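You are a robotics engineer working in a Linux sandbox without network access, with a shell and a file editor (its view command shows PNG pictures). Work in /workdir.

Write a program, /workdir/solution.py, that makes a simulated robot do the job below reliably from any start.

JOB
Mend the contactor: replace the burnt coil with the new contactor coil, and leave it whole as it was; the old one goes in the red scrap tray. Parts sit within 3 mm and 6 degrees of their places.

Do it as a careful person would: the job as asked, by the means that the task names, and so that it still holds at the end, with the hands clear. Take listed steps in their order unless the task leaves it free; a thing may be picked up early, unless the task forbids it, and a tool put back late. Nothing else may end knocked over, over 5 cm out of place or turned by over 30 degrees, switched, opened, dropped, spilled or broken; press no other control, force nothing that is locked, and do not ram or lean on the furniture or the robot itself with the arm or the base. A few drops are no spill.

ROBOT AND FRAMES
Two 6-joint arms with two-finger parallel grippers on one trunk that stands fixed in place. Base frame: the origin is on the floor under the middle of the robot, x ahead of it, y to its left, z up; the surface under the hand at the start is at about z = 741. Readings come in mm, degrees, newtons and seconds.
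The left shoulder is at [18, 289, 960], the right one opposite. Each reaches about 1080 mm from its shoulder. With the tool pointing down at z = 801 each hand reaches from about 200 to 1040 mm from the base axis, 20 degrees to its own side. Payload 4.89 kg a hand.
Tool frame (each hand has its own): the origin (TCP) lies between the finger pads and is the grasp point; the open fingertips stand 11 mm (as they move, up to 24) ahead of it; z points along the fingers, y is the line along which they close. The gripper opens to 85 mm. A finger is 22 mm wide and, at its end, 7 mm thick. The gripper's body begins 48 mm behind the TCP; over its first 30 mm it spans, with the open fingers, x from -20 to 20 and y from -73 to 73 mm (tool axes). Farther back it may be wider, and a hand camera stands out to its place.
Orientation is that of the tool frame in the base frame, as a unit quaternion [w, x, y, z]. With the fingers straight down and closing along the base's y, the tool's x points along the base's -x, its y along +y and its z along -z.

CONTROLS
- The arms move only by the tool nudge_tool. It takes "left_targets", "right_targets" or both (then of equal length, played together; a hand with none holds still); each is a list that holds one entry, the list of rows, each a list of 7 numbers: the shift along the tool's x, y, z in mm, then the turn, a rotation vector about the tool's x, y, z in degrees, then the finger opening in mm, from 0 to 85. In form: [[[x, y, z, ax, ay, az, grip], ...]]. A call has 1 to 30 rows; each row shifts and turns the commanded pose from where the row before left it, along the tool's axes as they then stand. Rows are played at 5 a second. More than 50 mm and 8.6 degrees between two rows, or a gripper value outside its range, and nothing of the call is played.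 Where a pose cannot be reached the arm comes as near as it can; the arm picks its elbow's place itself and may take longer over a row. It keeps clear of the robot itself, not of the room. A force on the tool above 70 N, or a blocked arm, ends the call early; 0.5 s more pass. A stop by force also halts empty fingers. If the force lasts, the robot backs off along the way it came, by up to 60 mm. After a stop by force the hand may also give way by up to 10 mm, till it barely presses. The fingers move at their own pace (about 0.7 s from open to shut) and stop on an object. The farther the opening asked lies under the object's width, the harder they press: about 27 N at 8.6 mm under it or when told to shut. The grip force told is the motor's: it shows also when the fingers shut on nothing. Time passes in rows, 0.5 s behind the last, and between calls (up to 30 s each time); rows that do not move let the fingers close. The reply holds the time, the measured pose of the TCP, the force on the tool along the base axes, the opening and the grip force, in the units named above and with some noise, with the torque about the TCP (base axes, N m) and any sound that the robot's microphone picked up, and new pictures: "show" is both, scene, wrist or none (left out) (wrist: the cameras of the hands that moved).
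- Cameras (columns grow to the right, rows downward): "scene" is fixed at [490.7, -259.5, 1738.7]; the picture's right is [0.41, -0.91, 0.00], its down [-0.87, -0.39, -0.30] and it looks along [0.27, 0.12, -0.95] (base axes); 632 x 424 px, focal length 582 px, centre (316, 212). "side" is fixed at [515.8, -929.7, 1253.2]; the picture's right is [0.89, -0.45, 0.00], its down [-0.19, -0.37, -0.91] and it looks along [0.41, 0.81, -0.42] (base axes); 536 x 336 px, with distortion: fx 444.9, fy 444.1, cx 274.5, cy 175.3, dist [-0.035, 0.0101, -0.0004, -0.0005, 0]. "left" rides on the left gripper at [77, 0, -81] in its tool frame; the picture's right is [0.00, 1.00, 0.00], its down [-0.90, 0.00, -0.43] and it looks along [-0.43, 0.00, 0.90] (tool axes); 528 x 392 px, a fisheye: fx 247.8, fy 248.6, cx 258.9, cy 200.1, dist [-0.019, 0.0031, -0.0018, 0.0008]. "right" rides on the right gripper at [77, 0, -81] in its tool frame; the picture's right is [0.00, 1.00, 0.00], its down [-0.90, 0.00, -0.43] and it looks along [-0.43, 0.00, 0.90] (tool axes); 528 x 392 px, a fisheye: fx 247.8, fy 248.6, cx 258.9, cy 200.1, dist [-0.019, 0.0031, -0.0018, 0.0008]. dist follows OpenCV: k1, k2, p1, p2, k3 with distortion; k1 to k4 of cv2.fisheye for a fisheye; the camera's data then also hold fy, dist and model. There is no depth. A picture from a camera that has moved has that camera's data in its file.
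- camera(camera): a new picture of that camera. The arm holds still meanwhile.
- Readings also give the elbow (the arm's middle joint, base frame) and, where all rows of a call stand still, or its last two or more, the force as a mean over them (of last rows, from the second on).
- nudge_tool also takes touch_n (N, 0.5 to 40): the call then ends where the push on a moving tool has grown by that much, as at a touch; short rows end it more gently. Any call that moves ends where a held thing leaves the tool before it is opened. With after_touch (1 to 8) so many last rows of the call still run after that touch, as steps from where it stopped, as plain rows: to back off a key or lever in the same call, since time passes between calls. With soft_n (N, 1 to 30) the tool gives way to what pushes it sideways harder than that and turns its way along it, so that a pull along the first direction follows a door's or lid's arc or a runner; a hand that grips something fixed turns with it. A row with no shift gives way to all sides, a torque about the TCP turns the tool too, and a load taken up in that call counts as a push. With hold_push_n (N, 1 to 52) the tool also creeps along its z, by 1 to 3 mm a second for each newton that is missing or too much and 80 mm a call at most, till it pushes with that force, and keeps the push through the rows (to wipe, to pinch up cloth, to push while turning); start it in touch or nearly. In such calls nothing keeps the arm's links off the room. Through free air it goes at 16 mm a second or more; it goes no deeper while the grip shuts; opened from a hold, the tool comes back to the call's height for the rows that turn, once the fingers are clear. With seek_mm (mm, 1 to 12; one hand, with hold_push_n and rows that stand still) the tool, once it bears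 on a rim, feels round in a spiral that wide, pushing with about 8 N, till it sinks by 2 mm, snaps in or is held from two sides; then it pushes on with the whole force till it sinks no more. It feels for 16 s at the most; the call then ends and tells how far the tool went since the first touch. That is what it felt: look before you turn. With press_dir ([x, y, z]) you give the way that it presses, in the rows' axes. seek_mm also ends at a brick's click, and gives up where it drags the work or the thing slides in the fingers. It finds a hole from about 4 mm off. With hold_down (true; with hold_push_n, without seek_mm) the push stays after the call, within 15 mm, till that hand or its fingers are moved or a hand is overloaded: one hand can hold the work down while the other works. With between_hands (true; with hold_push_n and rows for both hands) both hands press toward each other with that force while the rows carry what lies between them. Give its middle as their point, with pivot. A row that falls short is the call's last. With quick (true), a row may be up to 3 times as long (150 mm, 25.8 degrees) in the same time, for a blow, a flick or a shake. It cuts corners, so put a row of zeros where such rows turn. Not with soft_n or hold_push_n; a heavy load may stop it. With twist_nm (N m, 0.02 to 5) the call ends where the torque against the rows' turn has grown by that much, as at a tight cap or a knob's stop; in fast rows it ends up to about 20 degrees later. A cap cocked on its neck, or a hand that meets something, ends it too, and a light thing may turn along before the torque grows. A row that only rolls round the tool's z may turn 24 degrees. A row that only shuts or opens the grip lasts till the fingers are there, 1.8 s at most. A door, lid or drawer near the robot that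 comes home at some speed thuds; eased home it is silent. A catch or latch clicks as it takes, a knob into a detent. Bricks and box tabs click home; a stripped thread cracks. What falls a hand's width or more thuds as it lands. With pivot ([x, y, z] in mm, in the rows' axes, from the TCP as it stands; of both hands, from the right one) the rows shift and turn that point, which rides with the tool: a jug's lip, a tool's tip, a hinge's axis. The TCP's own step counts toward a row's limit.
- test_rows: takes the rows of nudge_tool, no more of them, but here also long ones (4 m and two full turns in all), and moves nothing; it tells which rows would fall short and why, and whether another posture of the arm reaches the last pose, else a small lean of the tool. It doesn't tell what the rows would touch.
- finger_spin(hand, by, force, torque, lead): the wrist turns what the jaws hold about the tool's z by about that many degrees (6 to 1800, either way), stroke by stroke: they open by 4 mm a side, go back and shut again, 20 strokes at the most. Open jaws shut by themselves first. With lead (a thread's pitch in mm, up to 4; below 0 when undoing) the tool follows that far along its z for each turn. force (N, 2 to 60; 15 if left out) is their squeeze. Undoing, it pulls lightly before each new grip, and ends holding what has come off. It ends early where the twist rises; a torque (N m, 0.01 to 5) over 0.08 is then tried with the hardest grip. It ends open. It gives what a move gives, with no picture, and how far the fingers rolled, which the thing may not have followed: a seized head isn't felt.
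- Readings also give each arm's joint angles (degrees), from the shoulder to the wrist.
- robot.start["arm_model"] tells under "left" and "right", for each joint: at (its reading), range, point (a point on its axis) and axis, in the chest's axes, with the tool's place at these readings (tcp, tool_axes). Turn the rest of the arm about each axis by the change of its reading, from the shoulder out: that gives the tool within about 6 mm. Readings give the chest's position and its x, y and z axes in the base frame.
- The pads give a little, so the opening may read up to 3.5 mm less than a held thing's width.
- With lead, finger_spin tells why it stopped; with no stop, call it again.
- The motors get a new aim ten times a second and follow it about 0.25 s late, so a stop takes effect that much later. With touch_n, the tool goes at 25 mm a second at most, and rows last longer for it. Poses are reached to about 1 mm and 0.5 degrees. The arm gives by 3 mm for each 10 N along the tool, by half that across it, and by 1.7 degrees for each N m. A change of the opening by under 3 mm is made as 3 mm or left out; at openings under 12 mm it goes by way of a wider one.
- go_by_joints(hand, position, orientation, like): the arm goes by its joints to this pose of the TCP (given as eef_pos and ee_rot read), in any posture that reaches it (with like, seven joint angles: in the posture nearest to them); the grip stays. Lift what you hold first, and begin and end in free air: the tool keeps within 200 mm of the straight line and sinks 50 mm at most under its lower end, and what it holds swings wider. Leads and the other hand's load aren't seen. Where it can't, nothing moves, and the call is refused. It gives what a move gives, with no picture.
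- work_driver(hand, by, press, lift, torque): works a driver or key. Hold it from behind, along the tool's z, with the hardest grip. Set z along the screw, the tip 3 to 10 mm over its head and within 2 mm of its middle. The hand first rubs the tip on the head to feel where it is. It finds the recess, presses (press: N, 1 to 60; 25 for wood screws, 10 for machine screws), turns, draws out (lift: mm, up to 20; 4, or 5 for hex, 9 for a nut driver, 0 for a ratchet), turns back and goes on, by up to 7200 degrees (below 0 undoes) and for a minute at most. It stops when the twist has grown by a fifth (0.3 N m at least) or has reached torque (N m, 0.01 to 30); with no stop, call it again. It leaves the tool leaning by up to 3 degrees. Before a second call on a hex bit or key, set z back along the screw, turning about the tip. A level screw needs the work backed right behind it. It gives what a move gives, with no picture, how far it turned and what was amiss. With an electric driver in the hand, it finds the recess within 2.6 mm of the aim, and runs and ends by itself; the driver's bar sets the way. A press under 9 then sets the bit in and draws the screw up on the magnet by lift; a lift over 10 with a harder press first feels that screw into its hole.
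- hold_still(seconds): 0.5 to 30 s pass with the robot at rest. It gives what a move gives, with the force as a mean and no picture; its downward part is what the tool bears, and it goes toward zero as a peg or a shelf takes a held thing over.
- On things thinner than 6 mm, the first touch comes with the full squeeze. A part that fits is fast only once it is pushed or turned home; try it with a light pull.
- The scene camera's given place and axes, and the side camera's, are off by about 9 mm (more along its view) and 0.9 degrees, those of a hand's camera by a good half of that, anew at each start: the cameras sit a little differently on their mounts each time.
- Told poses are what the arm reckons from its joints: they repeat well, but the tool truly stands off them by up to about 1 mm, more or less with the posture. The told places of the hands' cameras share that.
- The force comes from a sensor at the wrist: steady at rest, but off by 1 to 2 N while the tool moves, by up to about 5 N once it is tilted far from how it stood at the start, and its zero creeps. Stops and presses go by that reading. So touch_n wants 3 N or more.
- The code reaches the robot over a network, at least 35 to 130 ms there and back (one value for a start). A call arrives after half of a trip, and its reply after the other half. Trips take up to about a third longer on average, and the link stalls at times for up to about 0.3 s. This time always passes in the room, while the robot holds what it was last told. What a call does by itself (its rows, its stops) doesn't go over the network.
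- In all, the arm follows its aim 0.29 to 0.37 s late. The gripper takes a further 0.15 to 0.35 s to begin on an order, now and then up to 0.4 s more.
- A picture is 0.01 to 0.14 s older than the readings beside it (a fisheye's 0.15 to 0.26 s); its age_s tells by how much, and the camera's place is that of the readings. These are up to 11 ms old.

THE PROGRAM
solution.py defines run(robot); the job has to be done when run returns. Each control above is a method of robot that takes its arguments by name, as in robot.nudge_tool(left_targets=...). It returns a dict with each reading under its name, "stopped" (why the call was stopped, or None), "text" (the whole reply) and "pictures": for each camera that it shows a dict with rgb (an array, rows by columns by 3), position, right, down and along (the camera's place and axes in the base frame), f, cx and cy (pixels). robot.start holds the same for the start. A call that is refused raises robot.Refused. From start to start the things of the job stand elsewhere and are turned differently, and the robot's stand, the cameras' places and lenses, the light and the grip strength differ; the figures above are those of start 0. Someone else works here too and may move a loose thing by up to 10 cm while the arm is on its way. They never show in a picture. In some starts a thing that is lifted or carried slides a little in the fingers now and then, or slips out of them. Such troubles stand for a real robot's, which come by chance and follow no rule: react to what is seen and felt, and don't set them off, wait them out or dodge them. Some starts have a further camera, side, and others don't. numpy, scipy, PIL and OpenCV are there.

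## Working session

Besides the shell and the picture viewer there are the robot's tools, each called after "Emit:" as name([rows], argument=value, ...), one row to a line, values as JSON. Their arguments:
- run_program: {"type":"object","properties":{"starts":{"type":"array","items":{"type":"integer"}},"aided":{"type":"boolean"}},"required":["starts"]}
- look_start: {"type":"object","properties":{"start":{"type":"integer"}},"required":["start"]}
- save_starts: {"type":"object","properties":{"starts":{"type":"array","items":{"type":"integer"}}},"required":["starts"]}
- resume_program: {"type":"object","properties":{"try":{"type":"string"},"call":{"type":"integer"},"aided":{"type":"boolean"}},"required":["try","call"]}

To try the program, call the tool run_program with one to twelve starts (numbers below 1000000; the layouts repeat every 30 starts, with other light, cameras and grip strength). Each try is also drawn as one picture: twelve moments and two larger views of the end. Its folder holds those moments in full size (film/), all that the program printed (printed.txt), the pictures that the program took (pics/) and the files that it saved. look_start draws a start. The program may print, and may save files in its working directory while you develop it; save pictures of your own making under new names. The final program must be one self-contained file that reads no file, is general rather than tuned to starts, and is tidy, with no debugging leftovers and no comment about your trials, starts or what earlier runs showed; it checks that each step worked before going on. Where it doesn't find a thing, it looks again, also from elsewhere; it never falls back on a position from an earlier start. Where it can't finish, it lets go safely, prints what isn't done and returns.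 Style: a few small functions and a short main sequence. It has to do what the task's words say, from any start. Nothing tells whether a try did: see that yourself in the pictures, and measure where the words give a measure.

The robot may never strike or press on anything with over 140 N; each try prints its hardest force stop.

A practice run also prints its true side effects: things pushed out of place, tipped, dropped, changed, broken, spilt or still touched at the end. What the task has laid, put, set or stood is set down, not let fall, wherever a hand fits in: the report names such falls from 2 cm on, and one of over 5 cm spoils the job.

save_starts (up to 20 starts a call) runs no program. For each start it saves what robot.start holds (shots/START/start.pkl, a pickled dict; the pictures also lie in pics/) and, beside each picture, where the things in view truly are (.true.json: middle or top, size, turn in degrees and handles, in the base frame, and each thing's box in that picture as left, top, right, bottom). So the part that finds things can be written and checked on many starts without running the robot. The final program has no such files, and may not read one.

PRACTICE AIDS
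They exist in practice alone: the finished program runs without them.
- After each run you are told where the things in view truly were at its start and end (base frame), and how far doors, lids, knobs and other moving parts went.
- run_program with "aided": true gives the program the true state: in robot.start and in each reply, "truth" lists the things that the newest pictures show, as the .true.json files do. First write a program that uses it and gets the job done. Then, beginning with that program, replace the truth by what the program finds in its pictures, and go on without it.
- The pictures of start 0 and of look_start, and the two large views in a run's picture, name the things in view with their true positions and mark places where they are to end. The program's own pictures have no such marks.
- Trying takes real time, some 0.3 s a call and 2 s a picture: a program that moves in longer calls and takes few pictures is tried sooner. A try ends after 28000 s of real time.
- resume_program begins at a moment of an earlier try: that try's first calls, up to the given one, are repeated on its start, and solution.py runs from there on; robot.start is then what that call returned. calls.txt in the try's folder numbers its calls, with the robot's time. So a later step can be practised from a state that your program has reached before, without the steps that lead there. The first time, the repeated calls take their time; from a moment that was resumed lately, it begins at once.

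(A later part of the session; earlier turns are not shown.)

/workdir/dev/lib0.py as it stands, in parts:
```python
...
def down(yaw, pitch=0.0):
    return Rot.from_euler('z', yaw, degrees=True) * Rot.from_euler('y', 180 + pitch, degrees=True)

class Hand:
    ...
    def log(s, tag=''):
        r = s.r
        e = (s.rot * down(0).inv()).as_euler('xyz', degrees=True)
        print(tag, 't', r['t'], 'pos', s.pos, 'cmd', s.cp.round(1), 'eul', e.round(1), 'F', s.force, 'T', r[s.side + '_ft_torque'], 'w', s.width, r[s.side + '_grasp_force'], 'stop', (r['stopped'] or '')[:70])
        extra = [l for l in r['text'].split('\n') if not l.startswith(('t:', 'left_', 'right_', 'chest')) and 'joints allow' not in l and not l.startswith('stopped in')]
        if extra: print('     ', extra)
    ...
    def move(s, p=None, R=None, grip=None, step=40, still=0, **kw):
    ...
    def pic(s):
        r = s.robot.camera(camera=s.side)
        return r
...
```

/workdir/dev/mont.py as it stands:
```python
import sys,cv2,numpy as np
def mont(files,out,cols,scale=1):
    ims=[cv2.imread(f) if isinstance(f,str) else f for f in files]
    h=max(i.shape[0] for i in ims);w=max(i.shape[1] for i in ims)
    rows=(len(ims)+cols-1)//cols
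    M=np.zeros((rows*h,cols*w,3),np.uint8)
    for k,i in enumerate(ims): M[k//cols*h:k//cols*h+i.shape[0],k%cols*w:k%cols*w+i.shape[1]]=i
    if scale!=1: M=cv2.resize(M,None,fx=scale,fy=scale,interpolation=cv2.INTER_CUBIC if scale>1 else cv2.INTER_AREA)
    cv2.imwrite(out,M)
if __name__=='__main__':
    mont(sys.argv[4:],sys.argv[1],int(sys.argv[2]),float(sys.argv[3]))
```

View /workdir/dev/c.png

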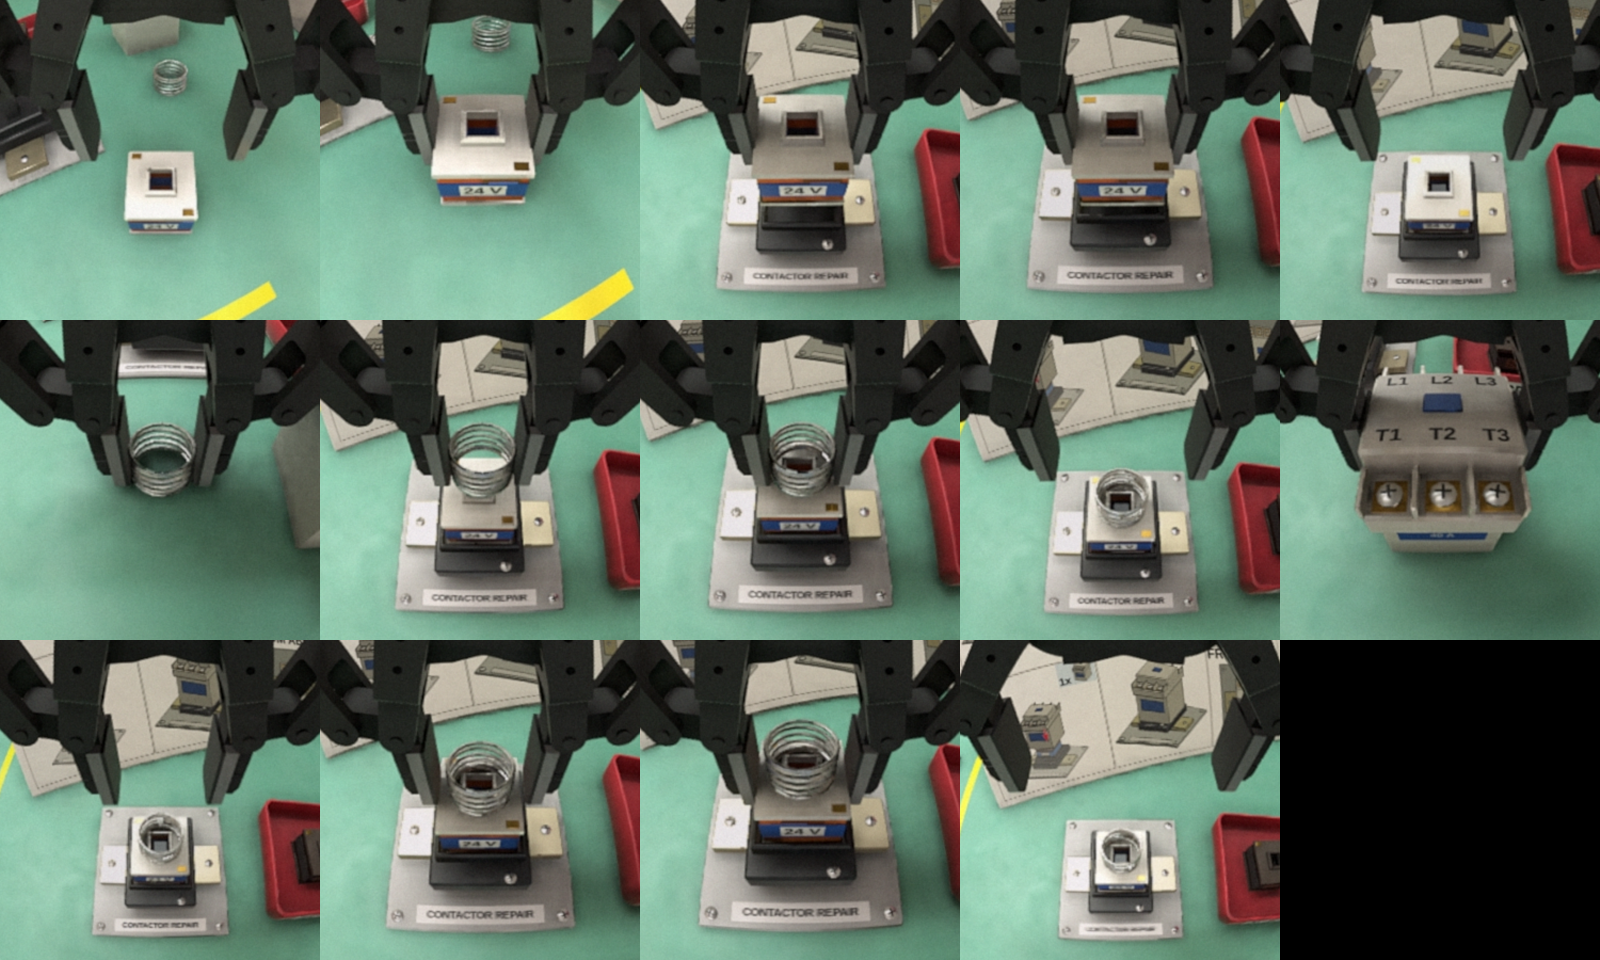

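```bash
cd /workdir; sed -n '92,100p' runs/006_start1/calls.txt; cat > dev/e5.py <<'E'
def show(r, ks):
    for t in r['truth']:
        if any(k in t['name'] for k in ks): print('   ', t['name'], t['centre'], t['yaw'], t['tilt'], t['foot_top_z'])
def run(robot):
    h = Hand(robot, 'right')
    c = np.array([740,-329,743.]); yaw = 11
    f = np.array([np.cos(np.radians(yaw)), np.sin(np.radians(yaw)), 0]); l = np.array([-f[1], f[0], 0]); Z = np.array([0,0,1.])
    t = np.array([608,-439,743.]); h.grip = 40
    r = h.move(t + Z*170); h.log('lift'); print(r['text']); show(h.pic(), ['top'])
    if h.width < 50:
        h.move(t + Z*120, grip=85); h.move(t + Z*61, down(yaw), step=10); h.move(grip=40, still=2); h.log('grip'); h.pic()
        h.move(t + Z*170); h.log('lift')
    h.move(c + Z*170); h.move(c + Z*145, still=2); h.log('over'); show(h.pic(), ['top'])
    h.move(c + Z*80, step=2, touch_n=4); h.log('top down'); show(h.pic(), ['top'])
    for i in range(10):
        h.move(h.cp - Z*2, still=2); h.log('push')
        if h.force[2] > 45: break
    show(h.pic(), ['top'])
    h.move(h.pos, still=2); h.move(grip=85); h.move(c + Z*170); h.pic()
E
cat dev/lib0.py dev/e5.py > solution.py
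```

```text
92 128.8 s nudge_tool
93 130.0 s nudge_tool
94 130.0 s camera
95 132.2 s nudge_tool
96 133.9 s nudge_tool
97 134.0 s camera
98 135.3 s nudge_tool
99 139.1 s nudge_tool
100 140.6 s nudge_tool
```

Emit:
resume_program(try="runs/006_start1", call=183, aided=true)

```text
start 1: the program ran to its end; ended at 287 s after 22 calls; force stops 0; side effects: none; picture: runs/007_start1/film.png
truly, at the start (base frame, mm): contactor coil middle [637.0, -233.0, 760.0], turned 167.0 degrees; contactor top middle [740.0, -329.0, 807.0], turned -79.0 degrees; scrap top [768.0, -476.0, 747.0], turned -82.0 degrees; plug-in timer middle [603.0, 9.0, 777.0], turned -72.0 degrees; plug-in timer middle [619.0, -77.0, 777.0], turned -87.0 degrees; auxiliary contact block middle [692.0, 24.0, 761.0], turned -88.0 degrees; duct cover middle [771.0, -10.0, 749.0], turned -76.0 degrees; red scrap tray middle [768.0, -476.0, 757.0], turned -82.0 degrees; duct cover middle [838.0, 3.0, 749.0], turned -81.0 degrees
truly, at the end (base frame, mm): contactor coil middle [740.0, -329.0, 784.0], turned -79.0 degrees; return spring middle [741.0, -329.0, 807.0], turned -89.0 degrees; contactor top middle [740.0, -329.0, 807.0], turned -79.0 degrees; burnt coil middle [769.0, -477.0, 764.0], turned -79.0 degrees; scrap top [768.0, -476.0, 747.0], turned -82.0 degrees; red scrap tray middle [768.0, -476.0, 757.0], turned -82.0 degrees; leaflet middle [977.0, -313.0, 876.0], turned -61.0 degrees; plug-in timer middle [603.0, 9.0, 777.0], turned -72.0 degrees; plug-in timer middle [619.0, -77.0, 777.0], turned -87.0 degrees; auxiliary contact block middle [692.0, 24.0, 761.0], turned -88.0 degrees; duct cover middle [771.0, -10.0, 749.0], turned -76.0 degrees;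 duct cover middle [838.0, 3.0, 749.0], turned -81.0 degrees
096, 0.995, 0.002]
right_force: [-0.1, -0.2, -2.9]
right_ft_torque: [0.05, -0.01, 0.0]
right_grip_width: 56.1
right_grasp_force: 27.3
right_joint angles: [-16.2, 14.3, 0.0, 109.3, 123.5, 89.9, -27.2]
right_elbow: [163.0, -443.1, 1372.0]
right joints allow a turn about the tool's z of: [200.0, -140.0]
chest position: [0.1, 0.0, 960.0]
chest axes: [[1.0, 0.0, 0.0], [0.0, 1.0, 0.0], [0.0, 0.0, 1.0]]
    contactor top [608.0, -439.0, 890.0] -79.0 0 [851.0, 930.0]
over t 261.6 pos [ 740.4 -328.9  887.5] cmd [ 740. -329.  888.] eul [ 0.2 -0.  11.1] F [-0.3 -0.8 -2.6] T [0.12, -0.03, 0.0] w 56.1 27.2 stop 
    contactor top [741.0, -330.0, 866.0] -79.0 0 [826.0, 905.0]
top down t 268.5 pos [ 740.1 -328.4  830.4] cmd [ 740.1 -328.4  830.4] eul [ 0.2 -0.  11.1] F [-0.1 -0.3 -2.1] T [0.07, -0.01, 0.0] w 56.1 26.7 stop stopped in row 30 (right hand): the force on the tool changed by as mu
    contactor top [741.0, -329.0, 808.0] -79.0 0 [769.0, 848.0]
push t 269.9 pos [ 740.2 -328.3  830.3] cmd [ 740.1 -328.4  828.4] eul [ 0.2 -0.  11.1] F [-0.2 -0.4  2.5] T [0.1, -0.03, 0.01] w 56.1 27.4 stop 
push t 271.2 pos [ 740.3 -328.2  830.3] cmd [ 740.1 -328.4  826.4] eul [ 0.2 -0.  11.1] F [-1.1 -0.4  7. ] T [0.1, 0.01, 0.01] w 56.1 27.5 stop 
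push t 272.6 pos [ 740.4 -328.1  830.2] cmd [ 740.1 -328.4  824.4] eul [ 0.2 -0.  11. ] F [-2.3 -0.3 11.3] T [0.1, 0.07, 0.0] w 56.1 26.3 stop 
push t 273.9 pos [ 740.6 -328.3  830.2] cmd [ 740.1 -328.4  822.4] eul [ 0.2  0.1 10.9] F [-5.4  0.8 15.6] T [0.14, 0.19, -0.06] w 56.1 26.6 stop 
push t 275.3 pos [ 740.5 -328.2  830.1] cmd [ 740.1 -328.4  820.4] eul [ 0.1  0.1 11. ] F [-5.  -0.4 19.5] T [0.09, 0.23, -0.03] w 56.1 26.9 stop 
push t 276.6 pos [ 740.1 -328.2  829. ] cmd [ 740.1 -328.4  818.4] eul [ 0.1 -0.2 10.9] F [-6.8  0.9 22. ] T [0.2, 0.1, -0.07] w 56.1 27.2 stop 
      ['heard: snap']
push t 278.0 pos [ 740.1 -328.2  828.9] cmd [ 740.1 -328.4  816.4] eul [ 0.2 -0.3 10.9] F [-8.4  0.8 26.7] T [0.17, 0.13, -0.06] w 56.1 27.3 stop 
push t 279.3 pos [ 740.1 -328.2  827.7] cmd [ 740.1 -328.4  814.4] eul [ 0.2 -0.3 10.9] F [-7.9  1.3 27.8] T [0.14, 0.11, -0.1] w 56.1 26.3 stop 
push t 280.7 pos [ 740.9 -328.2  825.2] cmd [ 740.1 -328.4  812.4] eul [ 0.3 -0.3 10.9] F [-4.2  1.1 25.6] T [0.2, 0.12, -0.1] w 56.1 27.1 stop 
push t 282.0 pos [ 741.1 -328.1  824.6] cmd [ 740.1 -328.4  810.4] eul [ 0.1 -0.4 10.9] F [-5.   0.8 28. ] T [0.17, 0.06, -0.11] w 56.1 26.9 stop 
    contactor top [740.0, -329.0, 807.0] -79.0 0 [767.0, 847.0]
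```

```bash
cd /workdir; cat > dev/aided.py <<'E'
import numpy as np, cv2, pickle
from scipy.spatial.transform import Rotation as Rot
np.set_printoptions(suppress=True, precision=1)
Z = np.array([0, 0, 1.])
def wrap(a): return (a + 180) % 360 - 180
def down(yaw, pitch=0.0):
    return Rot.from_euler('z', yaw, degrees=True) * Rot.from_euler('y', 180 + pitch, degrees=True)
def dirv(a): return np.array([np.cos(np.radians(a)), np.sin(np.radians(a)), 0])
class Lost(Exception): pass
LOG = []
class Hand:
    def __init__(s, robot, side):
        s.robot, s.side, s.grip, s.hold = robot, side, 85., None
        s.read(robot.start)
    def read(s, r):
        s.r = r
        s.pos = np.array(r[s.side + '_eef_pos'], float)
        s.rot = Rot.from_quat(r[s.side + '_ee_rot'], scalar_first=True)
        s.force = np.array(r[s.side + '_force'], float)
        s.width = r[s.side + '_grip_width']
        s.eul = (s.rot * down(0).inv()).as_euler('ZYX', degrees=True)
    def log(s, tag=''):
        r = s.r
        print(tag, 't', r['t'], 'pos', s.pos, 'eul', s.eul, 'F', s.force, 'w', s.width, r[s.side + '_grasp_force'])
    def nudge(s, rows, **kw):
        r = s.robot.nudge_tool(**{s.side + '_targets': [[[float(v) for v in x] for x in rows]]}, **kw)
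        s.read(r)
        extra = [l for l in r['text'].split('\n') if not l.startswith(('t:', 'left_', 'right_', 'chest')) and 'joints allow' not in l and 'as much as was asked' not in l]
        if extra: print('  !!', extra); s.log('  !!')
        if s.hold and s.width < s.hold - 2.5:
            s.hold = None; s.log('LOST'); raise Lost
        return r
    def move(s, p=None, yaw=None, pitch=None, grip=None, step=30, still=0, **kw):
        p = s.pos if p is None else np.array(p, float)
        e0 = s.eul; e1 = e0 if yaw is None else np.array([yaw, pitch or 0, 0])
        if grip is not None: s.grip = grip
        n = int(max(1, np.ceil(np.linalg.norm(p - s.pos) / step), np.ceil(np.linalg.norm(e1 - e0) / 8)))
        Rs = [Rot.from_euler('ZYX', e0 + (e1 - e0) * i / n, degrees=True) * down(0) for i in range(n + 1)]
        rows = [[*a.inv().apply((p - s.pos) / n), *(a.inv() * b).as_rotvec(degrees=True), s.grip] for a, b in zip(Rs, Rs[1:])]
        rows += [[0] * 6 + [s.grip]] * still
        for i in range(0, len(rows), 30):
            r = s.nudge(rows[i:i + 30], **kw)
            if r['stopped']: break
        return r
    def exact(s, p, yaw, pitch=0, **kw):
        s.move(p, yaw, pitch, still=1, **kw); E = []
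        for i in range(4):
            E.append((s.pos - p).round(1).tolist())
            if np.abs(s.pos - p).max() < 0.35: break
            s.move(p, still=1)
        print('   exact', E)
    def pic(s, tag):
        r = s.robot.camera(camera=s.side)
        LOG.append(dict(tag=tag, pic=r['pictures'][s.side], truth=r['truth'], pos=s.pos, quat=s.r[s.side + '_ee_rot'], width=s.width, side=s.side))
        return r
    def view(s, target, dist, yaw, pitch=0, tag='', off=0):
        R = down(yaw, pitch); a = np.radians(25.5 - off)
        s.move(np.array(target) - R.apply(np.array([77, 0, -81]) + np.array([-np.sin(a), 0, np.cos(a)]) * dist), yaw, pitch, still=2)
        return s.pic(tag)
def thing(r, name):
    for t in r['truth']:
        if t['name'] == name: return t
def foot(t): return np.array([*t['centre'][:2], t['foot_top_z'][0]])
def brief(t): return t and (t['name'], t['centre'], t['yaw'], t['tilt'])
P = {'contactor top': (56, 61, 80), 'return spring': (31, 26, 20), 'burnt coil': (40, 36, 34), 'contactor coil': (40, 36, 34)}
def transfer(h, name, guess, dest, yaw, z0, pitch=0, dyaw=None):
    w, gz, H = P[name]
    for attempt in range(4):
        try:
            h.move([*h.pos[:2], z0 + 150]); h.move([*guess[:2], z0 + 150], yaw, pitch, grip=85)
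            t = thing(h.view(guess + Z * H, 200, yaw, pitch, 'look ' + name), name); print('look', brief(t))
            if t is None: t = thing(h.robot.camera(camera='scene'), name); print('scene', brief(t))
            if t['tilt'] > 20: print('TIPPED'); h.view(foot(t), 220, yaw, 0, 'tipped'); return False
            gy = yaw if name == 'return spring' else yaw + wrap(2 * (t['yaw'] + 90 - yaw)) / 2
            h.move(foot(t) + Z * (H + 35), gy, pitch, still=2)
            t = thing(h.pic('near ' + name), name); print('near', brief(t)); guess = foot(t)
            gy = yaw if name == 'return spring' else yaw + wrap(2 * (t['yaw'] + 90 - yaw)) / 2
            h.move(foot(t) + Z * (H + 35), gy, pitch, grip=min(85, w + 22))
            h.exact(foot(t) + Z * gz, gy, pitch, step=12)
            h.move(grip=w - 12, still=2); h.log('grip'); h.hold = w
            h.pic('grip ' + name)
            if name == 'contactor top' and guess[2] > z0 + 10:
                for i in range(10):
                    zz = h.pos[2]; h.nudge([[0, 0, -2.5, 0, 0, 0, h.grip]] + [[0] * 6 + [h.grip]] * 2); h.log('pull')
                    if h.force[2] > -5 and i > 1: break
            h.move(h.pos + Z * 10, step=5)
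            hz = z0 + gz + {'contactor top': 82, 'return spring': 66}.get(name, 58)
            h.move([*h.pos[:2], hz], step=15, still=2); print('lifted', brief(thing(h.pic('lifted ' + name), name)), h.pos)
            dy = yaw if dyaw is None else dyaw
            h.move([*dest[:2], hz], dy, pitch, still=2)
            t = thing(h.pic('over ' + name), name); print('over', brief(t), h.pos)
            off = h.pos - foot(t)
            h.exact([*(dest + off)[:2], hz], dy, pitch)
            h.move(dest + off - Z * 4, step=4, touch_n=8); h.log('down %.1f' % (h.pos[2] - off[2] - dest[2]))
            if name == 'contactor top' and dest[2] > z0 + 10:
                for i in range(10):
                    r = h.nudge([[0, 0, 2, 0, 0, 0, h.grip]] + [[0] * 6 + [h.grip]] * 2); h.log('push')
                    if 'snap' in r['text']: break
                h.nudge([[0, 0, -2 * i - 1, 0, 0, 0, h.grip]])
            h.hold = None
            h.move(grip=min(85, w + 20)); h.move([*h.pos[:2], dest[2] + H + 40], still=2)
            print('placed', brief(thing(h.pic('placed ' + name), name)), dest)
            return True
        except Lost:
            h.move(still=4); t = thing(h.pic('lost ' + name), name); print('after loss', brief(t))
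            if t: guess = foot(t)
def main(robot):
    top = thing(robot.start, 'contactor top'); coil = thing(robot.start, 'contactor coil')
    z0 = coil['foot_top_z'][0]; c = np.array([*top['centre'][:2], z0]); yaw = top['yaw'] + 90
    side, other = ('left', 'right') if c[1] > 0 else ('right', 'left')
    o = Hand(robot, other); o.move([430, 480 if other == 'left' else -480, 1080], step=45)
    h = Hand(robot, side)
    print(robot.test_rows(**{side + '_targets': [[[-100, 0, 0, 0, 0, 0, 85], [-700, 0, 0, 0, 0, 0, 85]]]}))
    print(robot.test_rows(**{side + '_targets': [[[-100, 0, 0, 0, 0, 0, 85], [0, 0, 0, 0, 0, 100, 85]]]}))
    r = robot.camera(camera='scene'); LOG.append(dict(tag='scene', pic=r['pictures']['scene'], truth=r['truth']))
    r = h.view(c + Z * 104, 330, yaw, -10, 'survey')
    tray = foot(thing(r, 'red scrap tray'))
    for d, a, p in ((210, 0, 0), (200, -70, -15), (200, 70, -15), (200, 0, -25)):
        r = h.view(c + Z * 104, d, yaw + a, p, 'cal')
    f, l = dirv(yaw), dirv(yaw + 90)
    obst = [foot(t) for t in r['truth'] if 'centre' in t and t['name'] != 'leaflet']
    spots = []
    for k in range(2):
        C = [c - f * a + l * b for a in range(130, 260, 10) for b in range(-200, 200, 10)]
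        C = [p for p in C if all(np.linalg.norm((p - q)[:2]) > 125 for q in obst + spots)]
        spots.append(min(C, key=lambda p: np.linalg.norm(p - c)))
    ax = np.array([60, 420 if side == 'left' else -420]); v = tray[:2] - ax
    far = np.linalg.norm(v) > 900
    (transfer(h, 'contactor top', c + Z * 24, spots[1], yaw, z0) and transfer(h, 'return spring', c + Z * 54, spots[0], yaw, z0)
     and transfer(h, 'burnt coil', c + Z * 24, tray + Z * 4, yaw, z0, -25 * far, np.degrees(np.arctan2(v[1], v[0])) if far else None)
     and transfer(h, 'contactor coil', foot(coil), c + Z * 24, yaw, z0)
     and transfer(h, 'return spring', spots[0], c + Z * 54, yaw, z0) and transfer(h, 'contactor top', spots[1], c + Z * 24, yaw, z0))
def run(robot):
    try: main(robot)
    finally: pickle.dump(LOG, open('log.pkl', 'wb')); print(' \n' * 1500)
E
cp dev/aided.py solution.py
```

```text
(no output)
```

Emit:
run_program(starts=[0,2,5,6,8,9,12,19], aided=true)

```text
start 0: the program ran to its end; ended at 222 s after 179 calls; force stops 0; side effects: none; picture: runs/008_start0/film.png
truly, at the start (base frame, mm): contactor coil middle [719.0, -86.0, 758.0], turned 122.0 degrees; contactor top middle [883.0, -248.0, 805.0], turned -80.0 degrees; scrap top [908.0, -396.0, 745.0], turned -83.0 degrees; plug-in timer middle [753.0, 93.0, 775.0], turned -73.0 degrees; plug-in timer middle [768.0, 7.0, 775.0], turned -88.0 degrees; auxiliary contact block middle [842.0, 106.0, 759.0], turned -89.0 degrees; red scrap tray middle [908.0, -396.0, 755.0], turned -83.0 degrees; duct cover middle [921.0, 71.0, 747.0], turned -77.0 degrees
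truly, at the end (base frame, mm): contactor coil middle [883.0, -248.0, 782.0], turned 100.0 degrees; contactor top middle [883.0, -248.0, 805.0], turned -80.0 degrees; burnt coil middle [908.0, -397.0, 762.0], turned -80.0 degrees; scrap top [908.0, -396.0, 745.0], turned -83.0 degrees; leaflet middle [1069.0, -253.0, 874.0], turned -84.0 degrees; red scrap tray middle [908.0, -396.0, 755.0], turned -83.0 degrees; plug-in timer middle [768.0, 7.0, 775.0], turned -88.0 degrees; duct cover middle [921.0, 71.0, 747.0], turned -77.0 degrees; duct cover middle [988.0, 82.0, 747.0], turned -82.0 degrees; auxiliary contact block middle [842.0, 106.0, 759.0], turned -89.0 degrees; plug-in timer middle [753.0, 93.0, 775.0], turned -73.0 degrees

start 2: the program ran to its end; ended at 211 s after 179 calls; force stops 0; side effects: none; picture: runs/008_start2/film.png
truly, at the start (base frame, mm): contactor coil middle [689.0, -322.0, 754.0], turned 45.0 degrees; contactor top middle [806.0, -234.0, 801.0], turned -76.0 degrees; scrap top [842.0, -380.0, 741.0], turned -79.0 degrees; plug-in timer middle [648.0, 95.0, 770.0], turned -69.0 degrees; plug-in timer middle [670.0, 10.0, 770.0], turned -84.0 degrees; auxiliary contact block middle [736.0, 115.0, 755.0], turned -85.0 degrees; duct cover middle [818.0, 86.0, 743.0], turned -73.0 degrees; duct cover middle [884.0, 103.0, 743.0], turned -78.0 degrees
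truly, at the end (base frame, mm): contactor coil middle [806.0, -233.0, 778.0], turned 104.0 degrees; contactor top middle [806.0, -234.0, 801.0], turned -76.0 degrees; burnt coil middle [843.0, -380.0, 758.0], turned -76.0 degrees; scrap top [842.0, -380.0, 741.0], turned -79.0 degrees; red scrap tray middle [842.0, -380.0, 751.0], turned -79.0 degrees; leaflet middle [1033.0, -238.0, 869.0], turned -64.0 degrees; plug-in timer middle [670.0, 10.0, 770.0], turned -84.0 degrees; duct cover middle [818.0, 86.0, 743.0], turned -73.0 degrees; duct cover middle [884.0, 103.0, 743.0], turned -78.0 degrees; auxiliary contact block middle [736.0, 115.0, 755.0], turned -85.0 degrees; plug-in timer middle [648.0, 95.0, 770.0], turned -69.0 degrees; fuse cartridge middle [675.0, 550.0, 762.0], turned -76.0 degrees; fuse cartridge middle [664.0, 613.0, 762.0], turned -76.0 degrees; fuse cartridge middle [644.0, 674.0, 762.0], turned -76.0 degrees

start 5: the program ran to its end; ended at 235 s after 175 calls; force stops 0; side effects: none; picture: runs/008_start5/film.png
truly, at the start (base frame, mm): contactor coil middle [535.0, -360.0, 759.0], turned -59.0 degrees; contactor top middle [597.0, -483.0, 806.0], turned -93.0 degrees; scrap top [588.0, -633.0, 746.0], turned -96.0 degrees; plug-in timer middle [545.0, -122.0, 775.0], turned -86.0 degrees; plug-in timer middle [540.0, -210.0, 775.0], turned -101.0 degrees; auxiliary contact block middle [635.0, -129.0, 760.0], turned -102.0 degrees; red scrap tray middle [588.0, -633.0, 756.0], turned -96.0 degrees; duct cover middle [704.0, -181.0, 748.0], turned -90.0 degrees; duct cover middle [772.0, -185.0, 748.0], turned -95.0 degrees
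truly, at the end (base frame, mm): contactor coil middle [597.0, -483.0, 783.0], turned -93.0 degrees; contactor top middle [597.0, -483.0, 806.0], turned -93.0 degrees; burnt coil middle [588.0, -633.0, 763.0], turned -93.0 degrees; scrap top [588.0, -633.0, 746.0], turned -96.0 degrees; red scrap tray middle [588.0, -633.0, 756.0], turned -96.0 degrees; leaflet middle [829.0, -564.0, 874.0], turned -112.0 degrees; plug-in timer middle [540.0, -210.0, 775.0], turned -101.0 degrees; duct cover middle [704.0, -181.0, 748.0], turned -90.0 degrees; duct cover middle [772.0, -185.0, 748.0], turned -95.0 degrees; auxiliary contact block middle [635.0, -129.0, 760.0], turned -102.0 degrees; plug-in timer middle [545.0, -122.0, 775.0], turned -86.0 degrees; fuse cartridge middle [714.0, 432.0, 767.0], turned -93.0 degrees; fuse cartridge middle [714.0, 367.0, 767.0], turned -93.0 degrees

start 6: the program ran to its end; ended at 205 s after 166 calls; force stops 0; side effects: none; picture: runs/008_start6/film.png
truly, at the start (base frame, mm): contactor coil middle [766.0, 98.0, 757.0], turned 19.0 degrees; contactor top middle [900.0, 149.0, 804.0], turned -57.0 degrees; scrap top [983.0, 24.0, 744.0], turned -60.0 degrees; plug-in timer middle [644.0, 409.0, 774.0], turned -50.0 degrees; plug-in timer middle [692.0, 335.0, 774.0], turned -65.0 degrees; auxiliary contact block middle [720.0, 457.0, 758.0], turned -66.0 degrees; duct cover middle [807.0, 456.0, 746.0], turned -54.0 degrees
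truly, at the end (base frame, mm): contactor coil middle [900.0, 149.0, 781.0], turned -57.0 degrees; contactor top middle [900.0, 149.0, 804.0], turned -57.0 degrees; burnt coil middle [983.0, 23.0, 761.0], turned -113.0 degrees; scrap top [983.0, 24.0, 744.0], turned -60.0 degrees; red scrap tray middle [983.0, 24.0, 754.0], turned -60.0 degrees; leaflet middle [1125.0, 190.0, 873.0], turned -49.0 degrees; plug-in timer middle [692.0, 335.0, 774.0], turned -65.0 degrees; duct cover middle [807.0, 456.0, 746.0], turned -54.0 degrees; duct cover middle [864.0, 493.0, 746.0], turned -59.0 degrees; auxiliary contact block middle [720.0, 457.0, 758.0], turned -66.0 degrees; plug-in timer middle [644.0, 409.0, 774.0], turned -50.0 degrees; wire offcut middle [630.0, -672.0, 806.0], turned 133.0 degrees; offcut tin middle [652.0, -658.0, 818.0], turned 131.0 degrees

start 8: the program ran to its end; ended at 199 s after 165 calls; force stops 0; side effects: none; picture: runs/008_start8/film.png
truly, at the start (base frame, mm): contactor coil middle [835.0, -108.0, 755.0], turned 140.0 degrees; contactor top middle [875.0, -226.0, 802.0], turned -78.0 degrees; scrap top [907.0, -373.0, 742.0], turned -81.0 degrees; plug-in timer middle [729.0, 108.0, 772.0], turned -71.0 degrees; plug-in timer middle [748.0, 22.0, 772.0], turned -86.0 degrees; auxiliary contact block middle [818.0, 125.0, 756.0], turned -87.0 degrees
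truly, at the end (base frame, mm): contactor coil middle [875.0, -226.0, 779.0], turned 102.0 degrees; contactor top middle [875.0, -226.0, 802.0], turned -78.0 degrees; burnt coil middle [907.0, -373.0, 759.0], turned -78.0 degrees; scrap top [907.0, -373.0, 742.0], turned -81.0 degrees; red scrap tray middle [907.0, -373.0, 752.0], turned -81.0 degrees; leaflet middle [1139.0, -277.0, 871.0], turned -95.0 degrees; plug-in timer middle [748.0, 22.0, 772.0], turned -86.0 degrees; duct cover middle [898.0, 94.0, 744.0], turned -75.0 degrees; duct cover middle [964.0, 108.0, 744.0], turned -80.0 degrees; auxiliary contact block middle [818.0, 125.0, 756.0], turned -87.0 degrees; plug-in timer middle [729.0, 108.0, 772.0], turned -71.0 degrees

start 9: the program ran to its end; ended at 121 s after 95 calls; force stops 0; side effects: none; picture: runs/008_start9/film.png
truly, at the start (base frame, mm): contactor coil middle [786.0, -150.0, 761.0], turned -157.0 degrees; contactor top middle [885.0, -236.0, 808.0], turned -77.0 degrees; scrap top [918.0, -382.0, 748.0], turned -80.0 degrees; plug-in timer middle [735.0, 97.0, 777.0], turned -70.0 degrees; plug-in timer middle [755.0, 11.0, 777.0], turned -85.0 degrees; auxiliary contact block middle [823.0, 115.0, 762.0], turned -86.0 degrees
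truly, at the end (base frame, mm): contactor coil middle [786.0, -150.0, 761.0], turned -157.0 degrees; return spring middle [761.0, -275.0, 754.0], turned -77.0 degrees; contactor top middle [790.0, -402.0, 783.0], turned -77.0 degrees; burnt coil middle [842.0, -311.0, 768.0], turned 170.0 degrees; scrap top [920.0, -387.0, 748.0], turned -81.0 degrees; red scrap tray middle [920.0, -387.0, 758.0], turned -81.0 degrees; plug-in timer middle [755.0, 11.0, 777.0], turned -85.0 degrees; leaflet middle [1178.0, -295.0, 876.0], turned -79.0 degrees; duct cover middle [904.0, 84.0, 750.0], turned -74.0 degrees; plug-in timer middle [735.0, 97.0, 777.0], turned -70.0 degrees; auxiliary contact block middle [823.0, 115.0, 762.0], turned -86.0 degrees

start 12: the program ran to its end; ended at 216 s after 176 calls; force stops 0; side effects: none; picture: runs/008_start12/film.png
truly, at the start (base frame, mm): contactor coil middle [750.0, 18.0, 764.0], turned -44.0 degrees; contactor top middle [915.0, 160.0, 811.0], turned -57.0 degrees; scrap top [998.0, 35.0, 751.0], turned -60.0 degrees; plug-in timer middle [658.0, 419.0, 781.0], turned -50.0 degrees; plug-in timer middle [706.0, 345.0, 781.0], turned -65.0 degrees; auxiliary contact block middle [734.0, 467.0, 765.0], turned -66.0 degrees; duct cover middle [820.0, 467.0, 753.0], turned -54.0 degrees
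truly, at the end (base frame, mm): contactor coil middle [916.0, 161.0, 788.0], turned -57.0 degrees; return spring middle [1004.0, 252.0, 757.0], turned 47.0 degrees; contactor top middle [915.0, 160.0, 811.0], turned -57.0 degrees; burnt coil middle [998.0, 35.0, 768.0], turned -112.0 degrees; scrap top [998.0, 35.0, 751.0], turned -60.0 degrees; red scrap tray middle [998.0, 35.0, 761.0], turned -60.0 degrees; leaflet middle [1142.0, 313.0, 880.0], turned -59.0 degrees; plug-in timer middle [706.0, 345.0, 781.0], turned -65.0 degrees; duct cover middle [820.0, 467.0, 753.0], turned -54.0 degrees; duct cover middle [877.0, 504.0, 753.0], turned -59.0 degrees; auxiliary contact block middle [734.0, 467.0, 765.0], turned -66.0 degrees; plug-in timer middle [658.0, 419.0, 781.0], turned -50.0 degrees; offcut tin middle [671.0, -648.0, 825.0], turned 131.0 degrees

start 19: the program ran to its end; ended at 228 s after 182 calls; force stops 0; side effects: none; picture: runs/008_start19/film.png
truly, at the start (base frame, mm): contactor coil middle [922.0, -248.0, 755.0], turned 47.0 degrees; contactor top middle [790.0, -244.0, 802.0], turned -76.0 degrees; scrap top [826.0, -389.0, 742.0], turned -79.0 degrees; plug-in timer middle [634.0, 87.0, 771.0], turned -69.0 degrees; plug-in timer middle [656.0, 1.0, 771.0], turned -84.0 degrees; auxiliary contact block middle [722.0, 106.0, 756.0], turned -85.0 degrees; duct cover middle [804.0, 77.0, 744.0], turned -73.0 degrees; red scrap tray middle [826.0, -389.0, 752.0], turned -79.0 degrees
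truly, at the end (base frame, mm): contactor coil middle [791.0, -244.0, 779.0], turned 104.0 degrees; contactor top middle [790.0, -244.0, 802.0], turned -76.0 degrees; burnt coil middle [825.0, -389.0, 759.0], turned -76.0 degrees; scrap top [826.0, -389.0, 742.0], turned -79.0 degrees; red scrap tray middle [826.0, -389.0, 752.0], turned -79.0 degrees; leaflet middle [1084.0, -235.0, 871.0], turned -71.0 degrees; plug-in timer middle [656.0, 1.0, 771.0], turned -84.0 degrees; duct cover middle [804.0, 77.0, 744.0], turned -73.0 degrees; duct cover middle [870.0, 93.0, 744.0], turned -78.0 degrees; auxiliary contact block middle [722.0, 106.0, 756.0], turned -85.0 degrees; plug-in timer middle [634.0, 87.0, 771.0], turned -69.0 degrees; fuse cartridge middle [664.0, 541.0, 763.0], turned -76.0 degrees; fuse cartridge middle [652.0, 604.0, 763.0], turned -76.0 degrees; fuse cartridge middle [633.0, 665.0, 763.0], turned -76.0 degrees
```

```bash
cd /workdir; head -2 runs/008_start0/printed.txt; grep exact runs/008_start0/printed.txt | head -8; for s in 0 2 5 6 8 9 12 19; do echo == $s; grep -B1 "heard: pop" runs/008_start$s/printed.txt | head -1| sed 's/pos.*F/F/'; grep -B1 "heard: snap" runs/008_start$s/printed.txt | head -1 | sed 's/pos.*F/F/'; grep -A3 "LOST" runs/008_start$s/printed.txt; grep "!! \[" runs/008_start$s/printed.txt | grep -v "pop\|snap"; grep -o "^down [-0-9.]*" runs/008_start$s/printed.txt | tr '\n' ' '; echo; done
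```

```text
{'stopped': None, 'text': 'right hand would fall short: row 2 (row 2: joint 3 at its end (1 is at the shoulder); short by 442.0 mm and 0.0 degrees; no clear posture reaches the last pose from here)', 'right hand would fall short': 'row 2 (row 2: joint 3 at its end (1 is at the shoulder); short by 442.0 mm and 0.0 degrees; no clear posture reaches the last pose from here)', 'truth': [{'name': 'contactor coil', 'centre': [719.0, -86.0, 758.0], 'size': [40.0, 44.0, 34.0], 'yaw': 122.0, 'tilt': 0, 'foot_top_z': [741.0, 775.0]}, {'name': 'contactor top', 'centre': [883.0, -248.0, 805.0], 'size': [56.0, 78.0, 80.0], 'yaw': -80.0, 'tilt': 0, 'foot_top_z': [766.0, 845.0]}, {'name': 'scrap', 'top': [908.0, -396.0, 745.0], 'size': [104.0, 104.0], 'yaw': -83.0}, {'name': 'red scrap tray', 'centre': [908.0, -396.0, 755.0], 'size': [110.0, 110.0, 28.0], 'yaw': -83.0, 'tilt': 0, 'foot_top_z': [741.0, 769.0]}], 'pictures': {}}
{'stopped': None, 'text': 'every row is in reach', 'every row is in reach': '', 'truth': [{'name': 'contactor coil', 'centre': [719.0, -86.0, 758.0], 'size': [40.0, 44.0, 34.0], 'yaw': 122.0, 'tilt': 0, 'foot_top_z': [741.0, 775.0]}, {'name': 'contactor top', 'centre': [883.0, -248.0, 805.0], 'size': [56.0, 78.0, 80.0], 'yaw': -80.0, 'tilt': 0, 'foot_top_z': [766.0, 845.0]}, {'name': 'scrap', 'top': [908.0, -396.0, 745.0], 'size': [104.0, 104.0], 'yaw': -83.0}, {'name': 'red scrap tray', 'centre': [908.0, -396.0, 755.0], 'size': [110.0, 110.0, 28.0], 'yaw': -83.0, 'tilt': 0, 'foot_top_z': [741.0, 769.0]}], 'pictures': {}}
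   exact [[-0.6, 0.2, 0.3], [0.6, -0.6, -0.1], [0.3, 0.4, 0.3], [-0.7, -0.1, -0.7]]
   exact [[-0.1, -0.0, -0.3]]
   exact [[0.7, 0.1, 0.0], [-0.5, -0.2, 0.2], [0.4, 0.1, -0.1], [-0.4, -0.2, 0.1]]
   exact [[0.6, 0.2, -0.1], [-0.6, -0.3, 0.5], [0.2, 0.4, -0.3], [0.2, 0.3, -0.3]]
   exact [[-1.1, 0.0, 0.0], [0.3, -0.4, 0.0], [0.3, -0.4, 0.1], [-0.1, 0.6, -0.2]]
   exact [[0.4, 0.2, 0.3], [-0.5, -0.3, 0.1], [0.4, 0.5, -0.2], [0.4, 0.4, -0.1]]
   exact [[0.1, -0.5, 0.8], [0.2, -0.8, -0.3], [0.0, 0.5, -0.4], [-0.2, 0.5, 0.9]]
   exact [[0.7, 0.2, 0.6], [-0.1, -0.2, -0.1]]
== 0
pull t 37.5 F [  1.5  -2.3 -12.7] w 56.1 26.6
push t 217.2 F [-1.6  0.2 13.4] w 56.1 26.5
down 0.1 down 0.0 down 0.3 down 0.1 down -0.2 down 1.4 
== 2
pull t 36.4 F [  1.4  -1.5 -11.4] w 56.0 40.7
push t 206.3 F [-5.6 -1.1 22. ] w 56.0 40.6
down -0.6 down -0.7 down -0.3 down -0.1 down 0.0 down 0.9 
== 5
pull t 37.0 F [  3.1   3.  -11.4] w 56.0 32.9
push t 229.4 F [-1.8 -0.7 16.8] w 56.0 32.4
down -0.1 down -0.7 down -0.7 down -1.1 down -0.6 down 0.4 
== 6
pull t 31.9 F [ -0.7  -1.5 -12.4] w 56.0 29.6
push t 200.0 F [-3.1  0.8 18.3] w 56.0 30.1
  !! ['left hand out of reach, approached as far as the arm can: row 16 (row 16: joint 3 at its end (1 is at the shoulder); short by 4.0 mm and 6.0 degrees)']
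down -0.4 down 0.1 down -0.6 down -0.3 down 2.6 down 1.3 
== 8
pull t 36.8 F [-2.1 -5.5 -7.4] w 56.0 28.5
push t 193.9 F [-2.6  0.5 13.2] w 56.0 28.2
down 0.7 down 0.7 down 0.4 down 0.3 down 0.8 down 1.1 
== 9
pull t 40.7 F [  6.1   5.9 -11.7] w 55.9 41.0
LOST t 113.3 pos [ 917.4 -379.5  838.3] eul [13.  -0.2  0.1] F [0.2 0.3 0.4] w 28.5 0.1
after loss ('burnt coil', [842.0, -311.0, 768.0], 170.0, 78)
look ('burnt coil', [842.0, -311.0, 768.0], 170.0, 78)
TIPPED
  !! ['stopped in row 6 (right hand): the held thing left the tool; the commanded pose is now the measured one']
down -0.5 down -1.2 
== 12
pull t 36.9 F [ -0.2  -0.1 -13.4] w 55.9 33.8
push t 210.0 F [-0.2  0.1 21.5] w 55.9 33.9
  !! ['left hand out of reach, approached as far as the arm can: row 15 (row 15: joint 3 at its end (1 is at the shoulder); short by 6.0 mm and 8.0 degrees)']
  !! ['left hand out of reach, approached as far as the arm can: row 5 (row 5: joint 3 at its end (1 is at the shoulder); short by 9.0 mm and 0.0 degrees)']
  !! ['left hand out of reach, approached as far as the arm can: row 1 (row 1: joint 3 at its end (1 is at the shoulder); short by 11.0 mm and 0.0 degrees)']
  !! ['left hand out of reach, approached as far as the arm can: row 1 (row 1: joint 3 at its end (1 is at the shoulder); short by 18.0 mm and 0.0 degrees)']
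  !! ['left hand out of reach, approached as far as the arm can: row 1 (row 1: joint 3 at its end (1 is at the shoulder); short by 12.0 mm and 0.0 degrees)']
  !! ['left hand out of reach, approached as far as the arm can: row 1 (row 1: joint 3 at its end (1 is at the shoulder); short by 9.0 mm and 0.0 degrees)']
  !! ['left hand out of reach, approached as far as the arm can: row 1 (row 1: joint 3 at its end (1 is at the shoulder); short by 18.0 mm and 0.0 degrees)']
  !! ['left hand out of reach, approached as far as the arm can: row 1 (row 1: joint 3 at its end (1 is at the shoulder); short by 17.0 mm and 0.0 degrees)']
  !! ['left hand out of reach, approached as far as the arm can: row 5 (row 5: joint 3 at its end (1 is at the shoulder); short by 18.0 mm and 0.0 degrees)']
  !! ['left hand out of reach, approached as far as the arm can: row 1 (row 1: joint 3 at its end (1 is at the shoulder); short by 17.0 mm and 0.0 degrees)']
  !! ['left hand out of reach, approached as far as the arm can: row 2 (row 2: joint 3 at its end (1 is at the shoulder); short by 24.0 mm and 1.0 degrees)']
  !! ['left hand out of reach, approached as far as the arm can: row 1 (row 1: joint 3 at its end (1 is at the shoulder); short by 12.0 mm and 0.0 degrees)']
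  !! ['left hand out of reach, approached as far as the arm can: row 7 (row 7: joint 3 at its end (1 is at the shoulder); short by 12.0 mm and 0.0 degrees)']
  !! ['left hand out of reach, approached as far as the arm can: row 1 (row 1: joint 3 at its end (1 is at the shoulder); short by 3.0 mm and 0.0 degrees)']
  !! ['left hand out of reach, approached as far as the arm can: row 1 (row 1: joint 3 at its end (1 is at the shoulder); short by 15.0 mm and 0.0 degrees)']
down 0.5 down 0.0 down 0.4 down 0.3 down -0.3 down 0.9 
== 19
pull t 33.6 F [ -0.6   1.9 -12.1] w 56.1 29.4
push t 222.2 F [-1.5 -0.6 18.9] w 56.1 29.7
LOST t 99.7 pos [ 790.  -244.   831.9] eul [14.  -0.4  0.1] F [ 0.   0.6 -0.3] w 28.3 0.1
after loss ('burnt coil', [791.0, -244.0, 779.0], -76.0, 0)
look ('burnt coil', [791.0, -244.0, 779.0], -76.0, 0)
near ('burnt coil', [791.0, -244.0, 779.0], -76.0, 0)
  !! ['stopped in row 4 (right hand): the held thing left the tool; the commanded pose is now the measured one']
down -0.3 down -0.7 down -0.8 down 2.1 down 0.1 down 1.8 
```

```bash
cd /workdir; grep -h "^look\|^near\|^lifted\|^over\|^placed\|^grip" runs/008_start12/printed.txt | sed -n '19,32p' | cut -c1-120; echo; grep "^grip\|^lifted\|^over\|LOST" runs/008_start9/printed.txt | tail -3; cat > dev/slide.py <<'E'
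import pickle,sys,numpy as np
from scipy.spatial.transform import Rotation as Rot
np.set_printoptions(suppress=True,precision=1)
for d in sys.argv[1:]:
    L=pickle.load(open(d+'/log.pkl','rb'));g=None
    for e in L:
        k,_,n=e['tag'].partition(' ')
        t=[t for t in e['truth'] if t['name']==n]
        if not t: continue
        t=t[0]
        if k in('grip','lifted','over'):
            o=Rot.from_quat(e['quat'],scalar_first=True).inv().apply(np.array(t['centre'])-e['pos'])
            if k=='grip': g=o
            elif np.abs(o-g).max()>1.6 or t['tilt']>1: print(d,e['tag'],'slid',o-g,t['tilt']); g=o
        if k=='look': l=np.array(t['centre'])
        if k in('near','grip') and np.abs(l-t['centre']).max()>4: print(d,e['tag'],'moved',t['centre']-l); l=np.array(t['centre'])
E
python3 dev/slide.py runs/008*
```

```text
look ('contactor coil', [750.0, 18.0, 764.0], -44.0, 0)
near ('contactor coil', [750.0, 18.0, 764.0], -44.0, 0)
grip t 126.5 pos [750.   17.9 783.7] eul [45.9 -0.3  0. ] F [-0.5  0.2  2.1] w 39.7 34.0
lifted ('contactor coil', [750.0, 18.0, 821.0], -44.0, 0) [749.8  17.9 841.2]
over ('contactor coil', [915.0, 161.0, 821.0], -57.0, 1) [915.1 161.3 840.6]
placed ('contactor coil', [915.0, 160.0, 788.0], -57.0, 0) [915. 160. 771.]
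look ('return spring', [768.0, 147.0, 757.0], -56.0, 0)
near ('return spring', [768.0, 147.0, 757.0], -56.0, 0)
grip t 159.0 pos [767.8 146.8 773.6] eul [33.   0.3 -0. ] F [ 0.3 -0.4  0.8] w 30.5 34.3
lifted ('return spring', [768.0, 147.0, 822.0], -56.0, 0) [767.7 146.9 838.8]
over ('return spring', [915.0, 160.0, 823.0], -56.0, 0) [914.8 160.5 839.8]
placed ('return spring', [915.0, 160.0, 811.0], -56.0, 0) [915. 160. 801.]
look ('contactor top', [876.0, -19.0, 787.0], -57.0, 0)
near ('contactor top', [876.0, -19.0, 787.0], -57.0, 0)

grip t 108.8 pos [ 885.6 -236.6  804.3] eul [12.6  0.4 -0.2] F [0.1 0.4 0.3] w 39.5 40.4
lifted ('burnt coil', [884.0, -238.0, 818.0], -77.0, 0) [ 885.  -237.1  838.3]
LOST t 113.3 pos [ 917.4 -379.5  838.3] eul [13.  -0.2  0.1] F [0.2 0.3 0.4] w 28.5 0.1
runs/008_start2 near contactor coil moved [-69.  52.   0.]
runs/008_start5 near return spring moved [ 1. 69.  0.]
runs/008_start6 lifted contactor top slid [-0.  -0.5  7.4] 0
runs/008_start8 lifted contactor top slid [-0.6 -1.1  6. ] 1
```

```bash
cd /workdir; python3 - <<'E'
import pickle,cv2,sys
sys.path.insert(0,'dev')
from mont import mont
L=pickle.load(open('runs/008_start12/log.pkl','rb'))
for e in L[-8:]:
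    print(e['tag'],e['pos'],[(t['name'][-6:],t['centre'],t['tilt']) for t in e['truth'] if t['name'] in('return spring','contactor top')])
L9=pickle.load(open('runs/008_start9/log.pkl','rb'))
mont([e['pic']['rgb'][::-1,::-1,::-1] for e in L[-4:-1]+L9[-3:]],'dev/c.png',3)
E
grep -v "^ *$" runs/008_start12/printed.txt | tail -32 | head -14 | cut -c1-170
```

```text
over return spring [914.8 160.5 839.8] [('spring', [915.0, 160.0, 823.0], 0), ('or top', [876.0, -19.0, 787.0], 0)]
placed return spring [915.1 160.4 857.2] [('spring', [915.0, 160.0, 811.0], 0), ('or top', [876.0, -19.0, 787.0], 0)]
look contactor top [885.8  39.9 900.5] [('spring', [915.0, 160.0, 811.0], 0), ('or top', [876.0, -19.0, 787.0], 0)]
near contactor top [880.7  21.6 886.4] [('spring', [915.0, 160.0, 811.0], 0), ('or top', [876.0, -19.0, 787.0], 0)]
grip contactor top [875.8 -18.3 807.5] [('spring', [915.0, 160.0, 811.0], 0), ('or top', [876.0, -19.0, 787.0], 0)]
lifted contactor top [875.9 -18.5 817.1] [('spring', [915.0, 160.0, 811.0], 0), ('or top', [876.0, -19.0, 797.0], 0)]
over contactor top [915.2 159.6 891.3] [('or top', [915.0, 159.0, 870.0], 1)]
placed contactor top [915.4 160.  890.7] [('spring', [1004.0, 252.0, 757.0], 180), ('or top', [915.0, 160.0, 811.0], 0)]
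  !! t 173.4 pos [890.1  48.7 897.4] eul [33.1 -0.2 -0.4] F [0.2 0.3 0. ] w 85.3 0.2
  !! ['left hand out of reach, approached as far as the arm can: row 1 (row 1: joint 3 at its end (1 is at the shoulder); short by 17.0 mm and 0.0 degrees)']
  !! t 174.3 pos [885.8  39.9 900.5] eul [33.1 -0.3 -0.5] F [ 0.3  0.4 -0.1] w 85.3 0.0
look ('contactor top', [876.0, -19.0, 787.0], -57.0, 0)
  !! ['left hand out of reach, approached as far as the arm can: row 2 (row 2: joint 3 at its end (1 is at the shoulder); short by 24.0 mm and 1.0 degrees)']
  !! t 175.5 pos [880.7  21.6 886.4] eul [33.1 -0.5 -0.5] F [ 0.3  0.  -0.3] w 85.3 0.0
near ('contactor top', [876.0, -19.0, 787.0], -57.0, 0)
  !! ['left hand out of reach, approached as far as the arm can: row 1 (row 1: joint 3 at its end (1 is at the shoulder); short by 12.0 mm and 0.0 degrees)']
  !! t 177.2 pos [878.2  12.8 880.2] eul [33.1 -0.4 -0.6] F [-0.1  0.3  0.2] w 78.3 0.1
  !! ['left hand out of reach, approached as far as the arm can: row 7 (row 7: joint 3 at its end (1 is at the shoulder); short by 12.0 mm and 0.0 degrees)']
  !! t 179.3 pos [874.1 -14.2 817.7] eul [33.1 -0.5 -0.5] F [0.1 0.3 0.8] w 78.3 0.1
  !! ['left hand out of reach, approached as far as the arm can: row 1 (row 1: joint 3 at its end (1 is at the shoulder); short by 3.0 mm and 0.0 degrees)']
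  !! t 181.5 pos [874.6 -18.3 808.2] eul [33.1 -0.4 -0.7] F [0.  0.4 0.3] w 78.3 0.0
   exact [[-1.9, 4.8, 9.7], [-1.4, 0.6, -0.1], [-1.4, 0.7, 0.2], [-1.4, 0.7, 0.2]]
```

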